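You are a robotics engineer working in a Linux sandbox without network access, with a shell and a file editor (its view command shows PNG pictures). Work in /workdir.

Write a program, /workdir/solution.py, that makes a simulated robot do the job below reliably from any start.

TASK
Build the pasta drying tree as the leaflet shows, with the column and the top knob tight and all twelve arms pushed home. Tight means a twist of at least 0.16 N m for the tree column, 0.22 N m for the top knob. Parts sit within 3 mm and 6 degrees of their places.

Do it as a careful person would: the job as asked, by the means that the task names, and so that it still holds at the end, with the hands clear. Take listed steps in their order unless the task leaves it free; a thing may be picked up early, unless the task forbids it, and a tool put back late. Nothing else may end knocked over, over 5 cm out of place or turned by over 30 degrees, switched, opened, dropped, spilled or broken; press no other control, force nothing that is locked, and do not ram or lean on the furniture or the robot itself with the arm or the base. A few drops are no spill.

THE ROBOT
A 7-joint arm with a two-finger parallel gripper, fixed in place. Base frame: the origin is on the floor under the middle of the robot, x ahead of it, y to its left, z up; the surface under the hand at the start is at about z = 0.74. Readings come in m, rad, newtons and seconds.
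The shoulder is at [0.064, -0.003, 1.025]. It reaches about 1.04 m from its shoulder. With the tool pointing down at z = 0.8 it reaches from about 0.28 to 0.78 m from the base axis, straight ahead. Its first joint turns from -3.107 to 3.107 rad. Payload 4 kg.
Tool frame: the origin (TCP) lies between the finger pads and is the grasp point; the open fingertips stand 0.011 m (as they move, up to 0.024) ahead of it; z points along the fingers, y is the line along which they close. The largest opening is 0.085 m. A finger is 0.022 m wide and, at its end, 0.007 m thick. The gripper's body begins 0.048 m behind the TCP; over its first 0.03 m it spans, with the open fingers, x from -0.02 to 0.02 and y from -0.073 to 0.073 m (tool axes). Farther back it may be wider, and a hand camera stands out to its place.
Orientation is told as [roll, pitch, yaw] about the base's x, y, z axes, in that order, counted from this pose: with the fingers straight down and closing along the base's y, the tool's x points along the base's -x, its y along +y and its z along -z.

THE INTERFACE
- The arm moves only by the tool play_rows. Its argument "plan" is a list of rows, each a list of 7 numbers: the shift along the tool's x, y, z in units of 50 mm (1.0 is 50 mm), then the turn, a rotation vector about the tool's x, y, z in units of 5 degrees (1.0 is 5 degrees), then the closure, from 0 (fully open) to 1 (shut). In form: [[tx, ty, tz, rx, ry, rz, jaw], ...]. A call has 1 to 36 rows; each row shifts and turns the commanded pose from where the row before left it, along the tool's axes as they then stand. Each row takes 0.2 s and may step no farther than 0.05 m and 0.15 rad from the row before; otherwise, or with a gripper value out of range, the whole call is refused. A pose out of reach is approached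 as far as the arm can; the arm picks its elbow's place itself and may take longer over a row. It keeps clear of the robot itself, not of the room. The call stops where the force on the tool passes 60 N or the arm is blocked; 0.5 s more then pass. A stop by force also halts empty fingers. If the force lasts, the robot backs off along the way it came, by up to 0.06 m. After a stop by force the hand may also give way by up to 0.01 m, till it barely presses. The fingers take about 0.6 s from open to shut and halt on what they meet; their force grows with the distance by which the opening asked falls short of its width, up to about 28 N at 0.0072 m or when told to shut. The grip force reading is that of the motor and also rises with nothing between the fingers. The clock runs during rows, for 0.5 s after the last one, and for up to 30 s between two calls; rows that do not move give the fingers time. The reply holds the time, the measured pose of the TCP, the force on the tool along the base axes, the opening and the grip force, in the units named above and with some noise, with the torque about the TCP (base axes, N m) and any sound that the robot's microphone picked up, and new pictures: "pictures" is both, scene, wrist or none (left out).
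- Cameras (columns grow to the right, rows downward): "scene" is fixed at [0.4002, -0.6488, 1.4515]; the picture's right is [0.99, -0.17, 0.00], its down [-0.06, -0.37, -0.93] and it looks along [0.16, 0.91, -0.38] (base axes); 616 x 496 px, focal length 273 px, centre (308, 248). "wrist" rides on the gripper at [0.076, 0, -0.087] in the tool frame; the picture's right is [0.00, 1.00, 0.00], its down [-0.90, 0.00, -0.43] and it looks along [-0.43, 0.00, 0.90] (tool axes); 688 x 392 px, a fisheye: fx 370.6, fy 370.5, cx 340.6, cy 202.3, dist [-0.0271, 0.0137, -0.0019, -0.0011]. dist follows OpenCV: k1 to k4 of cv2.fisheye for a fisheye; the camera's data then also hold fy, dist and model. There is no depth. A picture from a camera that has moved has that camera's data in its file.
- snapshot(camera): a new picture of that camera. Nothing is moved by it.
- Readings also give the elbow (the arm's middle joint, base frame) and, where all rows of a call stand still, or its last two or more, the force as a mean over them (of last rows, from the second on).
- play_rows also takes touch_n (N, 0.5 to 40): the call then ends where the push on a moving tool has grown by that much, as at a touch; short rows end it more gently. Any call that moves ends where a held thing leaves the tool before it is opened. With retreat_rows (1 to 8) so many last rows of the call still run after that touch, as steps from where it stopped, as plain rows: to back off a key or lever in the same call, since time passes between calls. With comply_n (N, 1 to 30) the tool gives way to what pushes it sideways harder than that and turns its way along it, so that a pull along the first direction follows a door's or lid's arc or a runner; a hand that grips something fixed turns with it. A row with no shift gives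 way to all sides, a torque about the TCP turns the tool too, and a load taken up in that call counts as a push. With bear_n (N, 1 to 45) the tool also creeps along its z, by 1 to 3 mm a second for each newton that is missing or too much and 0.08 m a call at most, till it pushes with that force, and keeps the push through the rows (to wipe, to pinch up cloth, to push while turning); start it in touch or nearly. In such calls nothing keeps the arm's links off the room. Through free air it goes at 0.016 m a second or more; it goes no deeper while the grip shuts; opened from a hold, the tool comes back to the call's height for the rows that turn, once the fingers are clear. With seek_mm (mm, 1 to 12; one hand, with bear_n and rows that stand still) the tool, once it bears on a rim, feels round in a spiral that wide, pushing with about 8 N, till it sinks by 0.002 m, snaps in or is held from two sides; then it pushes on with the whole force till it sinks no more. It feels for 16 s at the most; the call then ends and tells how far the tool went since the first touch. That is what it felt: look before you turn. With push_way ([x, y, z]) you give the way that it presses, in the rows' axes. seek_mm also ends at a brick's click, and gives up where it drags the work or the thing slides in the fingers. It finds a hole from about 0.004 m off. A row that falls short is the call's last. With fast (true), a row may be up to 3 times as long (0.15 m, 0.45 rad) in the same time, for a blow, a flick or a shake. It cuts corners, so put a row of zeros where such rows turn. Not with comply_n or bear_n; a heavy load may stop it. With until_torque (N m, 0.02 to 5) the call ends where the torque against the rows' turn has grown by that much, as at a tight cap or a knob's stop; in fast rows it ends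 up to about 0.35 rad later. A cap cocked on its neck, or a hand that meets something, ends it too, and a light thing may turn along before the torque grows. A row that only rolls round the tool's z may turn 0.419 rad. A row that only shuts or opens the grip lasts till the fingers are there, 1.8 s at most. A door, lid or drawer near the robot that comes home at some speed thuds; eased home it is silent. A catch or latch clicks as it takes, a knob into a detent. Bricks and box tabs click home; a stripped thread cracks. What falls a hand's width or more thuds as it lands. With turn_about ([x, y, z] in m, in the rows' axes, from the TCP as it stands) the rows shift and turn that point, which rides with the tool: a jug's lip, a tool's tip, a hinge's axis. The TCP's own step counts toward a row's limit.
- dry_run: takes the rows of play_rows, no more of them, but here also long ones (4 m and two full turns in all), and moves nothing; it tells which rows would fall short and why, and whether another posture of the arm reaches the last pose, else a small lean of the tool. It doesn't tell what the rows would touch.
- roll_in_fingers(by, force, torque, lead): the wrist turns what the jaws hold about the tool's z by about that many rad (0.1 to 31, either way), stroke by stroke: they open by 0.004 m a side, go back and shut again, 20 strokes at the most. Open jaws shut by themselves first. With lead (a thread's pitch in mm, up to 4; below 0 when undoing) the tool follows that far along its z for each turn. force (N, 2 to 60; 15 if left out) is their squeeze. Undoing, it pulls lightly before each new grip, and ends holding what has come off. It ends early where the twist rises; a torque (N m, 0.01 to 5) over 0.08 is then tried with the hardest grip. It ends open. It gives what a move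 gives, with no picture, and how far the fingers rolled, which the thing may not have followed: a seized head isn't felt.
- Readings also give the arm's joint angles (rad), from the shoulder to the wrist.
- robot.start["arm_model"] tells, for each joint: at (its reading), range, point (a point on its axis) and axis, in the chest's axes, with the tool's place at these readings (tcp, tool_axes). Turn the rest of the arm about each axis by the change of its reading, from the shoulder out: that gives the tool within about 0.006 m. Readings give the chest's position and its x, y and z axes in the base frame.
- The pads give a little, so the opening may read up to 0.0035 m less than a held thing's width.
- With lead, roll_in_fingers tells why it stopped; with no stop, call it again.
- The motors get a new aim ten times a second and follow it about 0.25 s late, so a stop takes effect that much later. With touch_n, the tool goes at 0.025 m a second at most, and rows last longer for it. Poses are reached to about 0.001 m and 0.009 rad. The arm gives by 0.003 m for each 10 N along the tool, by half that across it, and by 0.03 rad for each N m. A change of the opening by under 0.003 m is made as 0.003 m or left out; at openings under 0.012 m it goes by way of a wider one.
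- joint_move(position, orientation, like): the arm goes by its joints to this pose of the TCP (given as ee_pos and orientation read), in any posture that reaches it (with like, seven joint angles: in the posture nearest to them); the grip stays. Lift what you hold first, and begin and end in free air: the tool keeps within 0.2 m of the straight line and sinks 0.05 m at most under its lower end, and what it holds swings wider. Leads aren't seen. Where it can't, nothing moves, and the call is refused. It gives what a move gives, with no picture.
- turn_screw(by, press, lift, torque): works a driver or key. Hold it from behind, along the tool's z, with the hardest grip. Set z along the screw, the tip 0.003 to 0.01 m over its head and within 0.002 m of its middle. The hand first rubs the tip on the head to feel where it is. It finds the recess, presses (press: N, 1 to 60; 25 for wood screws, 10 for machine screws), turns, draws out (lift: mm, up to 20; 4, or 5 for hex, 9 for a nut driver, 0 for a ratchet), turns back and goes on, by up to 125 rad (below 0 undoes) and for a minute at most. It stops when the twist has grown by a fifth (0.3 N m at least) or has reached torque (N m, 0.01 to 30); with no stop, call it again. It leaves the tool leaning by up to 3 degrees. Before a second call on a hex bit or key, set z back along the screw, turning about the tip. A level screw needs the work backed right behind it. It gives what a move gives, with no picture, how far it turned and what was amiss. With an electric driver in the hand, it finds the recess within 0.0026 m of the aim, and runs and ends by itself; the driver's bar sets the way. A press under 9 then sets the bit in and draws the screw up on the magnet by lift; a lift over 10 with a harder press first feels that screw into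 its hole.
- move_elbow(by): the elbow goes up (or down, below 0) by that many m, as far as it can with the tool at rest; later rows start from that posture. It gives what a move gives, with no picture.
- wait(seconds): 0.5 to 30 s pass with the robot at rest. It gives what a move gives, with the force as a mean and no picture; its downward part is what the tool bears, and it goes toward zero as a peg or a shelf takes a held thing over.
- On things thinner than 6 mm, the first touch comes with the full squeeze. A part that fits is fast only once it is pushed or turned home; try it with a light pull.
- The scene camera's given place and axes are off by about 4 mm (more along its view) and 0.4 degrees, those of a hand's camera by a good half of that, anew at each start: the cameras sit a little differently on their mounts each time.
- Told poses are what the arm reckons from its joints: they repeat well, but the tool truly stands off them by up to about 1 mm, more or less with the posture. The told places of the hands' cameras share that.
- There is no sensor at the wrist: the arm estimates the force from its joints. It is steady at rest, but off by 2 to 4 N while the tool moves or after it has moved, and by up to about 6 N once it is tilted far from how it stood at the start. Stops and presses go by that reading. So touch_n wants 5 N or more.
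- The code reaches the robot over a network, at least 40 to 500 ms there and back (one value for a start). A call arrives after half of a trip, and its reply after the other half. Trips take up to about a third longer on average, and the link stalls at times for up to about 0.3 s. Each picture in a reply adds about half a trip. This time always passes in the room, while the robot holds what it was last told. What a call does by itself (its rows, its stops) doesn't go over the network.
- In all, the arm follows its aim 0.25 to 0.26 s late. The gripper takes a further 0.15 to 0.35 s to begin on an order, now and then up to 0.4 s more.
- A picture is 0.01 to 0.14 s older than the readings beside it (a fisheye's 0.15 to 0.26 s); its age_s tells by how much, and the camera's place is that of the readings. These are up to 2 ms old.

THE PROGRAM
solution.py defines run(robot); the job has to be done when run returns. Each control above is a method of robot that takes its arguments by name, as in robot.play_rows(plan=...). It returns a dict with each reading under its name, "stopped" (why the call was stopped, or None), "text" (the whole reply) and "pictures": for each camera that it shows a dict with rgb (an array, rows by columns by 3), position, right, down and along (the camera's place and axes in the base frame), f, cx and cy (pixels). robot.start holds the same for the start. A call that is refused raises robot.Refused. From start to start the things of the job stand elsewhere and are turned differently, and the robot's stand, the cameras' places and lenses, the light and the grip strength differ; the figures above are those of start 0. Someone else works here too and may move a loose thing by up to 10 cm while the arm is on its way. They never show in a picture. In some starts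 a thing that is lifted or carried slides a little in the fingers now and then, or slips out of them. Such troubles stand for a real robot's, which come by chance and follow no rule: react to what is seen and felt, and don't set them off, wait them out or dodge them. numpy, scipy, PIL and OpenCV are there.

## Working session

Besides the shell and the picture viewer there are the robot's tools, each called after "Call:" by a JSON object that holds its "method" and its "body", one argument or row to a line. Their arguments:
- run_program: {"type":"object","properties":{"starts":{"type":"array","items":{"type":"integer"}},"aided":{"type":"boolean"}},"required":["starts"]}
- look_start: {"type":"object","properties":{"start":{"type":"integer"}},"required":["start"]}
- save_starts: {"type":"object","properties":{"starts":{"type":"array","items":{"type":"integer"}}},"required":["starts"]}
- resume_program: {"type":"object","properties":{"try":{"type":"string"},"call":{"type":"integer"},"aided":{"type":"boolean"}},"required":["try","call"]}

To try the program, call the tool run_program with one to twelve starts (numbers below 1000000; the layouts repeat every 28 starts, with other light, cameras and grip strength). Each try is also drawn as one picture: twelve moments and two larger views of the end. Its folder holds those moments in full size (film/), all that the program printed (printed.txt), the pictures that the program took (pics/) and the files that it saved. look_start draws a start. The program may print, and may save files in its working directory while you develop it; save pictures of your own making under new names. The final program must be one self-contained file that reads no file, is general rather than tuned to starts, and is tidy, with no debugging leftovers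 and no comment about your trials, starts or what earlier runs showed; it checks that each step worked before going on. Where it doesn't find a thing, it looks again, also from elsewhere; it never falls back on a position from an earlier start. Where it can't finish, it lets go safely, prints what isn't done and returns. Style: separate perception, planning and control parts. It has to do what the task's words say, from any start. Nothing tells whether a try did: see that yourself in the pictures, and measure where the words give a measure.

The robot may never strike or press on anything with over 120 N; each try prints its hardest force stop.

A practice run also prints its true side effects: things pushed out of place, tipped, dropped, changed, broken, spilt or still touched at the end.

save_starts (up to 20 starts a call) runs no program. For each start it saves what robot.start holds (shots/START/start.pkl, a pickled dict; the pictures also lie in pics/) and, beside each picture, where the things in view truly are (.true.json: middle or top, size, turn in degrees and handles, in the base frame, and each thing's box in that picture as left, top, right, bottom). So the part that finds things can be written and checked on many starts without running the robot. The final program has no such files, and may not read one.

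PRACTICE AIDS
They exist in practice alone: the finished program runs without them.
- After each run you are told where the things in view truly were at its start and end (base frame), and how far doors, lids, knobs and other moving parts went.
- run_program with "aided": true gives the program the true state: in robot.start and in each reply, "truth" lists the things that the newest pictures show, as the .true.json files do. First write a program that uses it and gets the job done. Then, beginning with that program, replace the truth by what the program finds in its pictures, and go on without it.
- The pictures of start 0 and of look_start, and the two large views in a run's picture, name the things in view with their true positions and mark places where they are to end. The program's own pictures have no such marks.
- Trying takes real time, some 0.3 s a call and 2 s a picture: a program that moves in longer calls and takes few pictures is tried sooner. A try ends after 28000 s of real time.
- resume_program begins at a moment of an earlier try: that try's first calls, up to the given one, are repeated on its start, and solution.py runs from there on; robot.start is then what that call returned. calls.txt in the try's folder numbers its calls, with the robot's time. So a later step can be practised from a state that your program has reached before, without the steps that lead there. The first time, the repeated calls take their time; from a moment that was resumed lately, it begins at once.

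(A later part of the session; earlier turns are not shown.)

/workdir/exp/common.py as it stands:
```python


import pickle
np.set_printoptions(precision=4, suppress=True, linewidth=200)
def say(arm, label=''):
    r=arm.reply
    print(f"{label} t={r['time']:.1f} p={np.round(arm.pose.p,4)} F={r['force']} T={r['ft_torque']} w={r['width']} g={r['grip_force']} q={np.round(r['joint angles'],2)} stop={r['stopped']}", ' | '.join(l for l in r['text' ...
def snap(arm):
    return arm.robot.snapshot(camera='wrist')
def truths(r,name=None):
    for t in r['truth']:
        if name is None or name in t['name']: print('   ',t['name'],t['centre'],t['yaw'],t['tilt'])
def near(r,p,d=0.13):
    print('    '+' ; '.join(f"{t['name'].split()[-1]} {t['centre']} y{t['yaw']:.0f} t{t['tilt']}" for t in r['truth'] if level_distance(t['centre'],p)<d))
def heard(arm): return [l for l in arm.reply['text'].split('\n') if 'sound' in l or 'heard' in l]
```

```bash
            raise Trouble(f"the fingers are {self.arm.opening * 1000:.0f} mm apart and do not hold the {kind.name}")

    def fetch(self, kind, targets):
        """Picks up a part of this kind with a grasp that suits one of the targets."""
        placing = self.planner.placing_table(kind, targets)
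        pick = self.planner.next_pick(kind, placing, self.arm.posture())
        if pick is None:
            raise Trouble(f"no {kind.name} is found where it can be picked up")
        self.pick_up(self.examined(pick))

    def examined(self, pick):
        """Goes to the start of the pick and corrects it by close views of the part."""
        kind, views = pick.part.kind, []
        start = pick.tool.advanced(-self.planner.BACK_OFF)
        if not pick.part.standing:
            options = list(itertools.product((-0.09, 0.09, -0.06, 0.06), (0.02, 0.07, 0.14)))
            poses = [start.shifted(aside * start.R[:, 1] + rise * UP) for aside, rise in options]
            costs = [3 * (rise - abs(aside)) for aside, rise in options]
            views.append(self.eyes.look_from(poses, costs, opening=open_width(kind)))
        self.go(start, open_width(kind))
        views.append(self.eyes.look())
        pick = pick.following(self.eyes.refit(pick.part, views))
        if self.planner.pick_ease(pick.part, stack([pick.tool]))[0] < -0.5:
            raise Trouble(f"there is no room for the fingers at the {kind.name}")
        if kind is HUB and not self.eyes.measure_yaw(pick.part, views):
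            raise Trouble("the holes of the hub are not seen")
        return pick

    def pick_up(self, pick):
        arm, part = self.arm, pick.part
        self.approach(pick.tool)
        error = pick.tool.inverse() @ arm.pose
        grasp = pick.grasp @ Pose(error.p * (1, 0, 1), about(1, turn_vector(error.R)[1]))
        arm.grip(0)
        self.held = Held(part.kind, part.pose.inverse() @ pick.frame @ grasp if part.kind is HUB else grasp)
        self.feel_grip()
        self.scene.loose.remove(part)
        arm.move(arm.aim.shifted(self.planner.LIFT * UP), step=0.012)
        self.feel_grip()

    def approach(self, pose):
        """Brings the open fingers round a part, the last stretch ready to stop at a touch."""
        self.arm.move(pose.advanced(-0.035))
        if self.arm.push(pose, step=0.005, touch_n=9) and self.arm.pose.gap(pose)[0] > 0.003:
            self.arm.move(pose.advanced(-0.05))
            raise Trouble("the fingers met something on their way to a part")

    def let_go(self, kind):
        """Opens the fingers and draws them back."""
        self.held = None
        self.arm.grip(open_width(kind))
        self.arm.move(self.arm.aim.advanced(-self.planner.RETREAT), step=0.012)

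    def bring(self, targets):
        """Carries the held part to the way in of a target; returns the target and the part's pose there."""
        for target, frame in self.planner.placings(self.held, targets, self.arm.posture())[:6]:
            with contextlib.suppress(NoWay):
                self.go((frame @ self.held.grasp).shifted(target.way_out))
                return target, frame
        raise Trouble(f"the {self.held.kind.name} cannot be brought to its place as it is held")

    def foot(self):
        return self.held.part(self.arm.pose).pose.p

    def put_aside(self):
        """Sets the held part down on a free spot of the table."""
        arm, held = self.arm, self.held
        _, frame = self.bring(self.planner.free_places(held.kind, arm.pose.p))
        arm.move((frame @ held.grasp).shifted(0.012 * UP), step=0.012)
        arm.push((frame @ held.grasp).shifted(0.0005 * UP), step=0.002, touch_n=6)
        self.let_go(held.kind)
        self.scene.loose.append(Part(held.kind, frame, 1.0))

    def find_post(self, frame, top, depth):
        """Lowers the held part until the post with this top is in its bore; returns its tool pose at the frame."""
        arm, grasp = self.arm, self.held.grasp
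        along = unit(np.cross(UP, arm.pose.R[:, 1]))
        for offset in search_offsets(along, np.cross(UP, along), 0.0018, 2):
            seated = (frame @ grasp).shifted(offset)
            above = seated.shifted((top + 0.004 - frame.p[2]) * UP)
            arm.move(above)
            arm.push(above.shifted(-(0.004 + depth) * UP), step=0.002, touch_n=6)
            self.feel_grip()
            trace("peck", offset * 1e3, (self.foot()[2] - top) * 1e3, arm.force)
            if self.foot()[2] < top - 0.0045:
                return seated
            arm.move(above)
        raise Trouble(f"the {self.held.kind.name} does not go on its post")

    def on_rod(self, target, depth):
        """Starts the held part on the rod; returns its pose at the target and the tool's pose for that."""
        _, frame = self.bring([target])
        view = self.eyes.look()
        self.held = self.eyes.check_held(self.held, view)
        self.eyes.locate_rod(view, self.held)
        frame = Pose(self.scene.on_axis(frame.p[2]), frame.R)
        return frame, self.find_post(frame, stack_height(0) + ROD.length, depth)

    def slide_on(self, target):
        """Puts the held hub or spacer over the rod and lowers it onto the stack."""
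        kind = self.held.kind
        frame, seated = self.on_rod(target, 0.012)
        for _ in range(3):
            if not self.arm.push(seated.shifted(0.002 * UP), step=0.005, touch_n=9):
                break
        trace("slid", (self.foot() - frame.p) * 1e3, self.arm.force)
        self.let_go(kind)
        self.scene.mounted.append(Part(kind, frame))

    def turning_grip(self, part, grasp, turn):
        """The best frame from which the fingers can take a mounted part and turn it by this angle."""
        frames = turned_frames(part.pose, ())
        stations = [((frames @ spin(share * turn) @ grasp).advanced(back), open_width(part.kind))
                    for share in (0, 0.5, 1) for back in (0, -self.planner.RETREAT)]
        ease = self.planner.ease(stations, [part])
        roll = self.arm.kin.inverse(frames @ grasp)[:, 5]
        best = np.argmax(ease - 0.03 * np.abs(roll - self.arm.posture()[5]))
        if ease[best] <= 0:
            raise Trouble(f"there is no room to turn the {part.kind.name}")
        return frames[best]

    def turn_hub(self, hub, turn):
        """Turns a hub that sits on the rod."""
        hold = grasp(HUB, 0.8, -0.005, 0.013)
        frame = self.turning_grip(hub, hold, turn)
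        self.go((frame @ hold).advanced(-self.planner.RETREAT), open_width(HUB))
        self.approach(frame @ hold)
        self.arm.grip(0)
        self.arm.play([frame @ spin(angle) @ hold for angle in np.linspace(0, turn, int(abs(turn) / 0.06) + 2)[1:]])
        self.let_go(HUB)
        hub.pose = hub.pose @ spin(turn)

    def run_down(self, most):
        """Rolls what the upright fingers hold down its thread, until the twist rises or by most."""
        arm, rolled = self.arm, 0.0
        while rolled < most:
            arm.keep_elbow_up(0.05)
            reply = arm.roll(min(max(most - rolled, 1.0), 12.0), THREAD_PITCH)
            trace("rolled", reply["text"].split("chest axes")[1].split("\n")[1:], arm.pose.p)
            rolled += max(reply["fingers rolled"], 1.0)
            if reply["stopped"]:
                return

    def tighten(self, part, hold, torque, stroke, strokes):
        """Turns a part slowly, grip after grip, until twice in a row a short turn meets the torque."""
        arm, firm = self.arm, 0
        frame = self.turning_grip(part, hold, -stroke)
        self.go((frame @ hold).advanced(-self.planner.RETREAT), open_width(part.kind))
        self.approach(frame @ hold)
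        for _ in range(strokes):
            if abs(arm.grip(0) - part.kind.grip_width + 0.001) > 0.004:
                break
            stop = arm.play([frame @ spin(-angle) @ hold for angle in np.arange(0.04, stroke, 0.04)], until_torque=torque + 0.08)
            turned = -turn_vector(arm.pose.R @ (frame @ hold).R.T)[2]
            trace("tighten", turned, stop, arm.reply["ft_torque"], arm.force)
            firm = firm + 1 if stop and stop != FELL_SHORT and turned < 0.35 else 0
            if firm == 2:
                self.let_go(part.kind)
                return
            arm.grip(open_width(part.kind))
            arm.play([frame @ spin(-angle) @ hold for angle in np.linspace(turned, 0, int(abs(turned) / 0.1) + 2)[1:]])
        self.let_go(part.kind)
        raise Trouble(f"the {part.kind.name} does not get tight")

    def plug_in(self, frame):
        """Feels for the hole with the tip of the held arm and pushes the arm to the bottom of it."""
        arm, way = self.arm, frame.axis
        for offset in search_offsets(np.cross(UP, way), UP, 0.002, 2):
            home = (frame @ self.held.grasp).shifted(offset)
            outside = home.shifted((HUB.radius + 0.004 - HOLE_BOTTOM) * way)
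            arm.move(outside, step=0.008)
            lag = self.press(home, way, HUB.radius - 0.006 - HOLE_BOTTOM)
            trace("probe", offset * 1e3, lag * 1e3, arm.force)
            if lag < 0.0018:
                break
            arm.move(outside, step=0.008)
        else:
            raise Trouble("the arm does not find its hole")
        self.press(home, way, 0.003, step=0.004)
        for depth in (-0.004, -0.006, -0.008, -0.011):
            lag = self.press(home, way, depth)
            trace("home", depth * 1e3, lag * 1e3, arm.force)
            if lag > 0.002:
                break
        arm.push(home.shifted((depth + lag - 0.001) * way))
        self.let_go(ARM)

    def press(self, home, way, distance, step=0.002):
        """Aims so far before home along the way; returns how far the tool stays behind its aim."""
        goal = home.shifted(distance * way)
        self.arm.push(goal, step)
        return float((self.arm.pose.p - goal.p) @ way)


E
cat > src/90_job.py <<'E'
# ======================================================================================
# The job
# ======================================================================================

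class Job:
    """The steps of the leaflet. Each can be begun again after trouble."""

    ATTEMPTS, YAW_TOLERANCE = 6, np.radians(2)

    def __init__(self, arm, eyes):
        self.arm, self.eyes, self.scene, self.hands = arm, eyes, eyes.scene, Hands(arm, eyes)

    def steps(self):
        yield "setting the column on its stud", self.set_column
        yield "screwing the column down", self.spin_column
        yield "tightening the column", self.tighten_column
        for level, name in enumerate(("bottom", "middle", "top")):
            yield f"fitting the {name} hub", functools.partial(self.fit_hub, level)
            yield f"fitting the {name} spacer", functools.partial(self.fit_spacer, level)
        yield "staggering the hubs", self.stagger_hubs
        yield "screwing the knob on", self.screw_knob
        yield "tightening the knob", self.tighten_knob
        for level, name in enumerate(("bottom", "middle", "top")):
            for count in range(4):
                yield f"fitting arm {count + 1} of the {name} hub", functools.partial(self.fit_arm, level, count)

    def work(self):
        """Does the steps in their order; returns the names of those that are not done."""
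        steps = list(self.steps())
        for index, (name, step) in enumerate(steps):
            trace("STEP", name)
            if not self.persist(name, step):
                return [name for name, _ in steps[index:]]
        return []

    def persist(self, name, step):
        for attempt in range(self.ATTEMPTS):
            try:
                if attempt:
                    self.recover()
                step()
                return True
            except Trouble as trouble:
                print(f"Trouble while {name}: {trouble}.")
                trace("TROUBLE", trouble)
        return False

    def recover(self):
        if self.hands.held:
            self.hands.put_aside()
        self.eyes.take_stock(self.eyes.sweep())

    def set_column(self):
        hands, top = self.hands, TABLE_Z + BASE_HEIGHT
        self.eyes.locate_base()
        target = Target(upright(self.scene.on_axis(top)), 0.04 * UP)
        hands.fetch(COLUMN, [target])
        _, frame = hands.bring([target])
        hands.held = self.eyes.check_held(hands.held, self.eyes.look())
        hands.find_post(frame, top + STUD_HEIGHT, FREE_DROP)
        hands.let_go(COLUMN)
        self.scene.mounted.append(Part(COLUMN, frame.shifted((STUD_HEIGHT - FREE_DROP) * UP)))

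    def spin_column(self):
        hands, column = self.hands, self.scene.mounted[0]
        hold = grasp(ROD, 0.0, 0.0, COLUMN.length - 0.035)
        start = hands.turning_grip(column, hold, -1.5) @ hold
        hands.go(start.advanced(-0.06), 0.04)
        hands.approach(start)
        hands.run_down(32)
        hands.let_go(ROD)
        column.pose = upright(self.scene.on_axis(TABLE_Z + BASE_HEIGHT))

    def tighten_column(self):
        column = self.scene.mounted[0]
        self.hands.tighten(column, grasp(COLUMN, 0.85, -0.009, 0.07), COLUMN_TORQUE + 0.06, 0.9, 20)
        self.look_at_tree(column.pose.advanced(0.09).p)

    def look_at_tree(self, point):
        """Measures the tree from two sides; returns the views."""
        side = bearing(self.arm.pose.R[:, 0])
        turn = -1.2 * np.sign(self.arm.posture()[5])
        views = [self.eyes.look_at(point, side + offset, 0.6, 0.2) for offset in (0, turn)]
        self.eyes.locate_tree(views, 0.004)
        return views

    def rod_target(self, z, yaw=None):
        return Target(upright(self.scene.on_axis(z), yaw or 0.0), (stack_height(0) + ROD.length + 0.025 - z) * UP, yaw is not None)

    def fit_hub(self, level):
        hubs = self.scene.built(HUB)
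        if len(hubs) == level:
            yaw = bearing(hubs[-1].pose.R[:, 0]) + HUB_STAGGER if hubs else self.eyes.planner.first_hub_yaw()
            target = self.rod_target(stack_height(level), yaw)
            self.hands.fetch(HUB, [target])
            self.hands.slide_on(target)
        view = self.eyes.look()
        self.eyes.locate_tree([view], 0.001)
        self.eyes.measure_yaw(self.scene.built(HUB)[-1], [view])

    def fit_spacer(self, level):
        if len(self.scene.built(SPACER)) == level:
            target = self.rod_target(stack_height(level) + HUB.length)
            self.hands.fetch(SPACER, [target])
            self.hands.slide_on(target)
        self.eyes.locate_tree([self.eyes.look()], 0.001)

    def stagger_hubs(self):
        """Turns the hubs until each stands 30 degrees on from the one below."""
        hubs = self.scene.built(HUB)
        for _ in range(5):
            views = self.look_at_tree(hubs[1].middle)
            if not all([self.eyes.measure_yaw(hub, views) for hub in hubs]):
                raise Trouble("the holes of a hub are not seen")
            yaws = np.array([bearing(hub.pose.R[:, 0]) for hub in hubs])
            errors = wrap(yaws - yaws[0] - HUB_STAGGER * np.arange(3), np.pi / 2)
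            errors -= np.median(errors)
            wrong = np.flatnonzero(np.abs(errors) > self.YAW_TOLERANCE)
            if not len(wrong):
                return
            self.hands.turn_hub(hubs[wrong[0]], -errors[wrong[0]])
        raise Trouble("the hubs do not stay staggered")

    def screw_knob(self):
        hands = self.hands
        target = self.rod_target(stack_height(3))
        hands.fetch(KNOB, [target])
        frame, _ = hands.on_rod(target, FREE_DROP)
        hands.held = None
        self.scene.mounted.append(Part(KNOB, frame))
        hands.run_down(50)
        hands.let_go(KNOB)

    def tighten_knob(self):
        self.hands.tighten(self.scene.built(KNOB)[0], grasp(KNOB, 0.0, 0.0, KNOB_CENTRE - 0.012), KNOB_TORQUE, 1.4, 20)
        views = self.look_at_tree(self.scene.built(HUB)[1].middle)
        for hub in self.scene.built(HUB):
            self.eyes.measure_yaw(hub, views)

    def free_holes(self, hub):
        arms = self.scene.built(ARM)
        return [hole for hole in hole_targets(hub.pose) if all(arm.distance(hole.pose.advanced(0.03).p) > 0.01 for arm in arms)]

    def fit_arm(self, level, count):
        hands, eyes, hub = self.hands, self.eyes, self.scene.built(HUB)[level]
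        hands.fetch(ARM, self.free_holes(hub))
        options = eyes.planner.placings(hands.held, self.free_holes(hub), self.arm.posture())
        if not options:
            raise Trouble("the arm cannot be brought to a hole as it is held")
        way = options[0][0].pose.axis
        view = eyes.look_at(hub.middle, bearing(way), 0.5, 0.22, hands.held, (-0.35, 0.35))
        hands.feel_grip()
        hands.held = eyes.check_held(hands.held, view)
        eyes.locate_tree([view], 0.0015, [hands.held.part(self.arm.pose)])
        eyes.measure_yaw(hub, [view.without([hands.held.part(self.arm.pose)])])
        _, frame = hands.bring([max(self.free_holes(hub), key=lambda hole: hole.pose.axis @ way)])
        hands.plug_in(frame)
        mouth = frame.advanced(HUB.radius - HOLE_BOTTOM).p
        arm = Part(ARM, frame.turned(mouth, ARM_DROOP * np.cross(UP, frame.axis)))
        self.scene.mounted.append(arm)
        found = fitted(arm, freedom([0.003 * frame.axis], [0.02 * UP]), [eyes.look()], 0.005)
        trace("fitted arm", found.support, arm.pose.local(found.reversed().p) * 1e3)


def run(robot):
    arm = Arm(robot)
    eyes = Eyes(arm)
    eyes.survey()
    left = Job(arm, eyes).work()
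    print("Not done: " + "; ".join(left) + "." if left else "The tree is built.")
E
python3 - <<'E'
def sub(p,a,b,n=1):
    s=open(p).read(); assert s.count(a)==n,(p,a,s.count(a)); open(p,'w').write(s.replace(a,b))
sub('/workdir/src/00_head.py','import copy\n','import contextlib\nimport copy\n')
sub('/workdir/src/00_head.py','''what was seen or felt."""
''','''what was seen or felt."""


class NoWay(Trouble):
    """A pose cannot be reached."""
''')
p='/workdir/src/60_control.py'
sub(p,'raise Trouble("a pose is out','raise NoWay("a pose is out')
sub(p,'raise Trouble("there is no clear','raise NoWay("there is no clear')
sub(p,'raise Trouble("the arm fell short','raise NoWay("the arm fell short')
sub(p,'def keep_elbow_up(self):','def keep_elbow_up(self, slack=0.09):')
sub(p,'> 0.09:','> slack:')
sub(p,'''    def picture(self):''','''    def roll(self, angle, pitch):
        """Rolls the held thing clockwise in the fingers; they end a little open."""
        reply = self.read(self.robot.roll_in_fingers(by=angle, force=20, torque=0.1, lead=1000 * pitch))
        self.aim, self.closure = self.pose, self.closure_for(self.opening)
        return reply

    def picture(self):''')
p='/workdir/src/30_finding.py'
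sub(p,'def standing(self, kind):','def standing(self, kind, least=0.6):')
sub(p,'sliding(0.006), 0.6)','sliding(0.006), least)')
E
cat > exp/trace.py <<'E'


import os, pickle
np.set_printoptions(precision=4, suppress=True, linewidth=250)
_S = dict(robot=None, calls=0, time=0, truth=None, pic=0)
def trace(*a):
    def f(v):
        if isinstance(v, (float, np.floating)): return f"{v:.2f}"
        if isinstance(v, np.ndarray): return str(np.round(v, 4 if np.abs(v).max() < 1.3 and a[0] in ('refit', 'tree', 'rolled') else 1))
        return str(v)[:200]
    with open('trace.txt', 'a') as o: o.write(f"[{_S['calls']} {_S['time']:.0f}s] " + ' '.join(map(f, a)) + '\n')
class _Spy:
    def __init__(s, r): s.r = r; s.start = r.start; s.Refused = r.Refused
    def __getattr__(s, n):
        def call(**k):
            r = getattr(s.r, n)(**k); _S['calls'] += 1; _S['time'] = r['time']
            odd = [l for l in r['text'].split('\n') if l.split(':')[0] not in ('time','ee_pos','orientation','force','ft_torque','width','grip_force','joint angles','elbow','chest position','chest axes','truth','mean force','joints allow a turn about the tool\'s z of') and not l.startswith('picture') and l.strip() and n != 'roll_in_fingers']
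            if odd: trace('   !', ' | '.join(odd))
            if r.get('truth'): _S['truth'] = r['truth']
            with open('calls.pkl', 'ab') as o:
                pickle.dump(dict(n=n, i=_S['calls'], k={a: b for a, b in k.items() if a != 'plan'}, rows=len(k.get('plan', ())), r={a: b for a, b in r.items() if a != 'pictures'}, pic={a: b for a, b in r['pictures']['wrist'].items() if a != 'rgb'} if r.get('pictures') else None), o)
            return r
        return call
_run = run
def run(robot):
    _run(_Spy(robot))
E
cat > build.sh <<'E'
#!/bin/bash
# usage: build.sh [debug|final|experiment.py]
cd /workdir
case "$1" in
 final) cat src/[0-9]*.py | python3 tmp/strip.py > solution.py;;
 debug|"") cat src/[0-9]*.py exp/trace.py > solution.py;;
 *) cat src/[0-9]*.py exp/common.py "$@" exp/trace.py > solution.py;;
esac
python3 -c "import ast;ast.parse(open('/workdir/solution.py').read())"
(cat src/[0-9]*.py; echo; echo "def trace(*a): print(*[np.round(v,4) if isinstance(v,(float,np.ndarray)) else v for v in a])") > tmp/lib.py
E
./build.sh; python3 tmp/t_scene.py "[0,12]"
```

```text
0 3s 7s racks 2 16 [1.5 1.3 0.4]  b1:93 c1:93 h3:94,92,89 s3:100,100,100 k1:93 a12:72,70,69
12 2s 7s racks 2 16 [0.5 0.7 0.8]  b1:98 c1:98 h3:87,86,83 s3:100,100,99 k1:88 a14:77,76,72,60,41
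```

```bash
cd /workdir && ls -la . src exp tmp | head -120 && cat build.sh && wc -l src/*.py
```

```text
.:
total 136
drwxr-xr-x  9 agent agent  4096 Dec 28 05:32 .
drwxr-xr-x 22 root  root   4096 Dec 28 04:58 ..
-rwxr-xr-x  1 agent agent   492 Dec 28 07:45 build.sh
drwxr-xr-x  2 agent agent  4096 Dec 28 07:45 exp
drwxr-xr-x  2 agent agent  4096 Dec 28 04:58 pics
drwxr-xr-x 58 agent agent  4096 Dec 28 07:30 runs
drwxr-xr-x 16 agent agent  4096 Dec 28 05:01 shots
-rw-r--r--  1 agent agent 95836 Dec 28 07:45 solution.py
drwxr-xr-x  2 agent agent  4096 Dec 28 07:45 src
drwxr-xr-x  3 agent agent  4096 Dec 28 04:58 start0
drwxr-xr-x  2 agent agent  4096 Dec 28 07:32 tmp

exp:
total 104
drwxr-xr-x 2 agent agent 4096 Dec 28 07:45 .
drwxr-xr-x 9 agent agent 4096 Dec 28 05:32 ..
-rw-r--r-- 1 agent agent 2226 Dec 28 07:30 calib.py
-rw-r--r-- 1 agent agent 1107 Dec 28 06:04 common.py
-rw-r--r-- 1 agent agent 1030 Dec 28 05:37 e1.py
-rw-r--r-- 1 agent agent 1695 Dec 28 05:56 e10.py
-rw-r--r-- 1 agent agent  420 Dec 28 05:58 e11.py
-rw-r--r-- 1 agent agent  307 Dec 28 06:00 e12.py
-rw-r--r-- 1 agent agent 2039 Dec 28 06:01 e13.py
-rw-r--r-- 1 agent agent  990 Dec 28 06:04 e14.py
-rw-r--r-- 1 agent agent 1003 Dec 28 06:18 e15.py
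-rw-r--r-- 1 agent agent 1415 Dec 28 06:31 e16.py
-rw-r--r-- 1 agent agent 1254 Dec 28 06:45 e17.py
-rw-r--r-- 1 agent agent 1186 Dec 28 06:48 e18.py
-rw-r--r-- 1 agent agent 1440 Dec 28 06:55 e19.py
-rw-r--r-- 1 agent agent  735 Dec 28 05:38 e2.py
-rw-r--r-- 1 agent agent 2003 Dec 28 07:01 e20.py
-rw-r--r-- 1 agent agent 1178 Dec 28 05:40 e3.py
-rw-r--r-- 1 agent agent  717 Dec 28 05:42 e4.py
-rw-r--r-- 1 agent agent  759 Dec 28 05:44 e5.py
-rw-r--r-- 1 agent agent  930 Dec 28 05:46 e6.py
-rw-r--r-- 1 agent agent  849 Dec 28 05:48 e7.py
-rw-r--r-- 1 agent agent  842 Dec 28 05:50 e8.py
-rw-r--r-- 1 agent agent 2337 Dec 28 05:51 e9.py
-rw-r--r-- 1 agent agent  894 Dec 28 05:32 survey.py
-rw-r--r-- 1 agent agent 1602 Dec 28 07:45 trace.py

src:
total 116
drwxr-xr-x 2 agent agent  4096 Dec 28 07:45 .
drwxr-xr-x 9 agent agent  4096 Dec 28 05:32 ..
-rw-r--r-- 1 agent agent  3185 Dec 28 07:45 00_head.py
-rw-r--r-- 1 agent agent  6940 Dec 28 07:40 10_geometry.py
-rw-r--r-- 1 agent agent 15007 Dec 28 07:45 20_views.py
-rw-r--r-- 1 agent agent 13560 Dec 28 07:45 30_finding.py
-rw-r--r-- 1 agent agent  7877 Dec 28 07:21 40_planning.py
-rw-r--r-- 1 agent agent 12946 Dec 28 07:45 50_grasps.py
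-rw-r--r-- 1 agent agent  5926 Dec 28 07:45 60_control.py
-rw-r--r-- 1 agent agent 10496 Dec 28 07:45 70_looking.py
-rw-r--r-- 1 agent agent 10625 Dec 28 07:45 80_hands.py
-rw-r--r-- 1 agent agent  7672 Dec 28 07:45 90_job.py

tmp:
total 3364
drwxr-xr-x 2 agent agent    4096 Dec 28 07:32 .
drwxr-xr-x 9 agent agent    4096 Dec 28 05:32 ..
-rw-r--r-- 1 agent agent  725556 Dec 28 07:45 a.png
-rw-r--r-- 1 agent agent 2444880 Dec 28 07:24 b.png
-rw-r--r-- 1 agent agent     431 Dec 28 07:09 data.py
-rw-r--r-- 1 agent agent    2344 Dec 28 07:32 dbg.py
-rw-r--r-- 1 agent agent    2374 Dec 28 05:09 explib.py
-rw-r--r-- 1 agent agent    1357 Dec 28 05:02 geo.py
-rw-r--r-- 1 agent agent   94328 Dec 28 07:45 lib.py
-rw-r--r-- 1 agent agent    1003 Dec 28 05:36 mont.py
-rw-r--r-- 1 agent agent    1302 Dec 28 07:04 mosaic.py
-rw-r--r-- 1 agent agent    6537 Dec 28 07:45 scene0.pkl
-rw-r--r-- 1 agent agent    6537 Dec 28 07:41 scene1.pkl
-rw-r--r-- 1 agent agent    6537 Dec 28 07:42 scene10.pkl
-rw-r--r-- 1 agent agent    6537 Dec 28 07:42 scene11.pkl
-rw-r--r-- 1 agent agent    6941 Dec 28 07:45 scene12.pkl
-rw-r--r-- 1 agent agent    6537 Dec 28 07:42 scene13.pkl
-rw-r--r-- 1 agent agent    6537 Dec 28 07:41 scene2.pkl
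-rw-r--r-- 1 agent agent    6537 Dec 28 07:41 scene3.pkl
-rw-r--r-- 1 agent agent    6537 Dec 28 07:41 scene4.pkl
-rw-r--r-- 1 agent agent    6537 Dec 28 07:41 scene5.pkl
-rw-r--r-- 1 agent agent    6537 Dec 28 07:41 scene6.pkl
-rw-r--r-- 1 agent agent    6537 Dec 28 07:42 scene7.pkl
-rw-r--r-- 1 agent agent    6537 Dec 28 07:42 scene8.pkl
-rw-r--r-- 1 agent agent    6537 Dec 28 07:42 scene9.pkl
-rw-r--r-- 1 agent agent    2010 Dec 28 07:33 t_cal.py
-rw-r--r-- 1 agent agent     955 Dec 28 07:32 t_cal2.py
-rw-r--r-- 1 agent agent     601 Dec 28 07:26 t_feas.py
-rw-r--r-- 1 agent agent    1007 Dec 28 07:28 t_feas2.py
-rw-r--r-- 1 agent agent    1402 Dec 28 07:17 t_prof.py
-rw-r--r-- 1 agent agent    2601 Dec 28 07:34 t_scene.py
#!/bin/bash
# usage: build.sh [debug|final|experiment.py]
cd /workdir
case "$1" in
 final) cat src/[0-9]*.py | python3 tmp/strip.py > solution.py;;
 debug|"") cat src/[0-9]*.py exp/trace.py > solution.py;;
 *) cat src/[0-9]*.py exp/common.py "$@" exp/trace.py > solution.py;;
esac
python3 -c "import ast;ast.parse(open('/workdir/solution.py').read())"
(cat src/[0-9]*.py; echo; echo "def trace(*a): print(*[np.round(v,4) if isinstance(v,(float,np.ndarray)) else v for v in a])") > tmp/lib.py
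   83 src/00_head.py
  221 src/10_geometry.py
  294 src/20_views.py
  261 src/30_finding.py
  161 src/40_planning.py
  251 src/50_grasps.py
  129 src/60_control.py
  189 src/70_looking.py
  214 src/80_hands.py
  170 src/90_job.py
 1973 total
```

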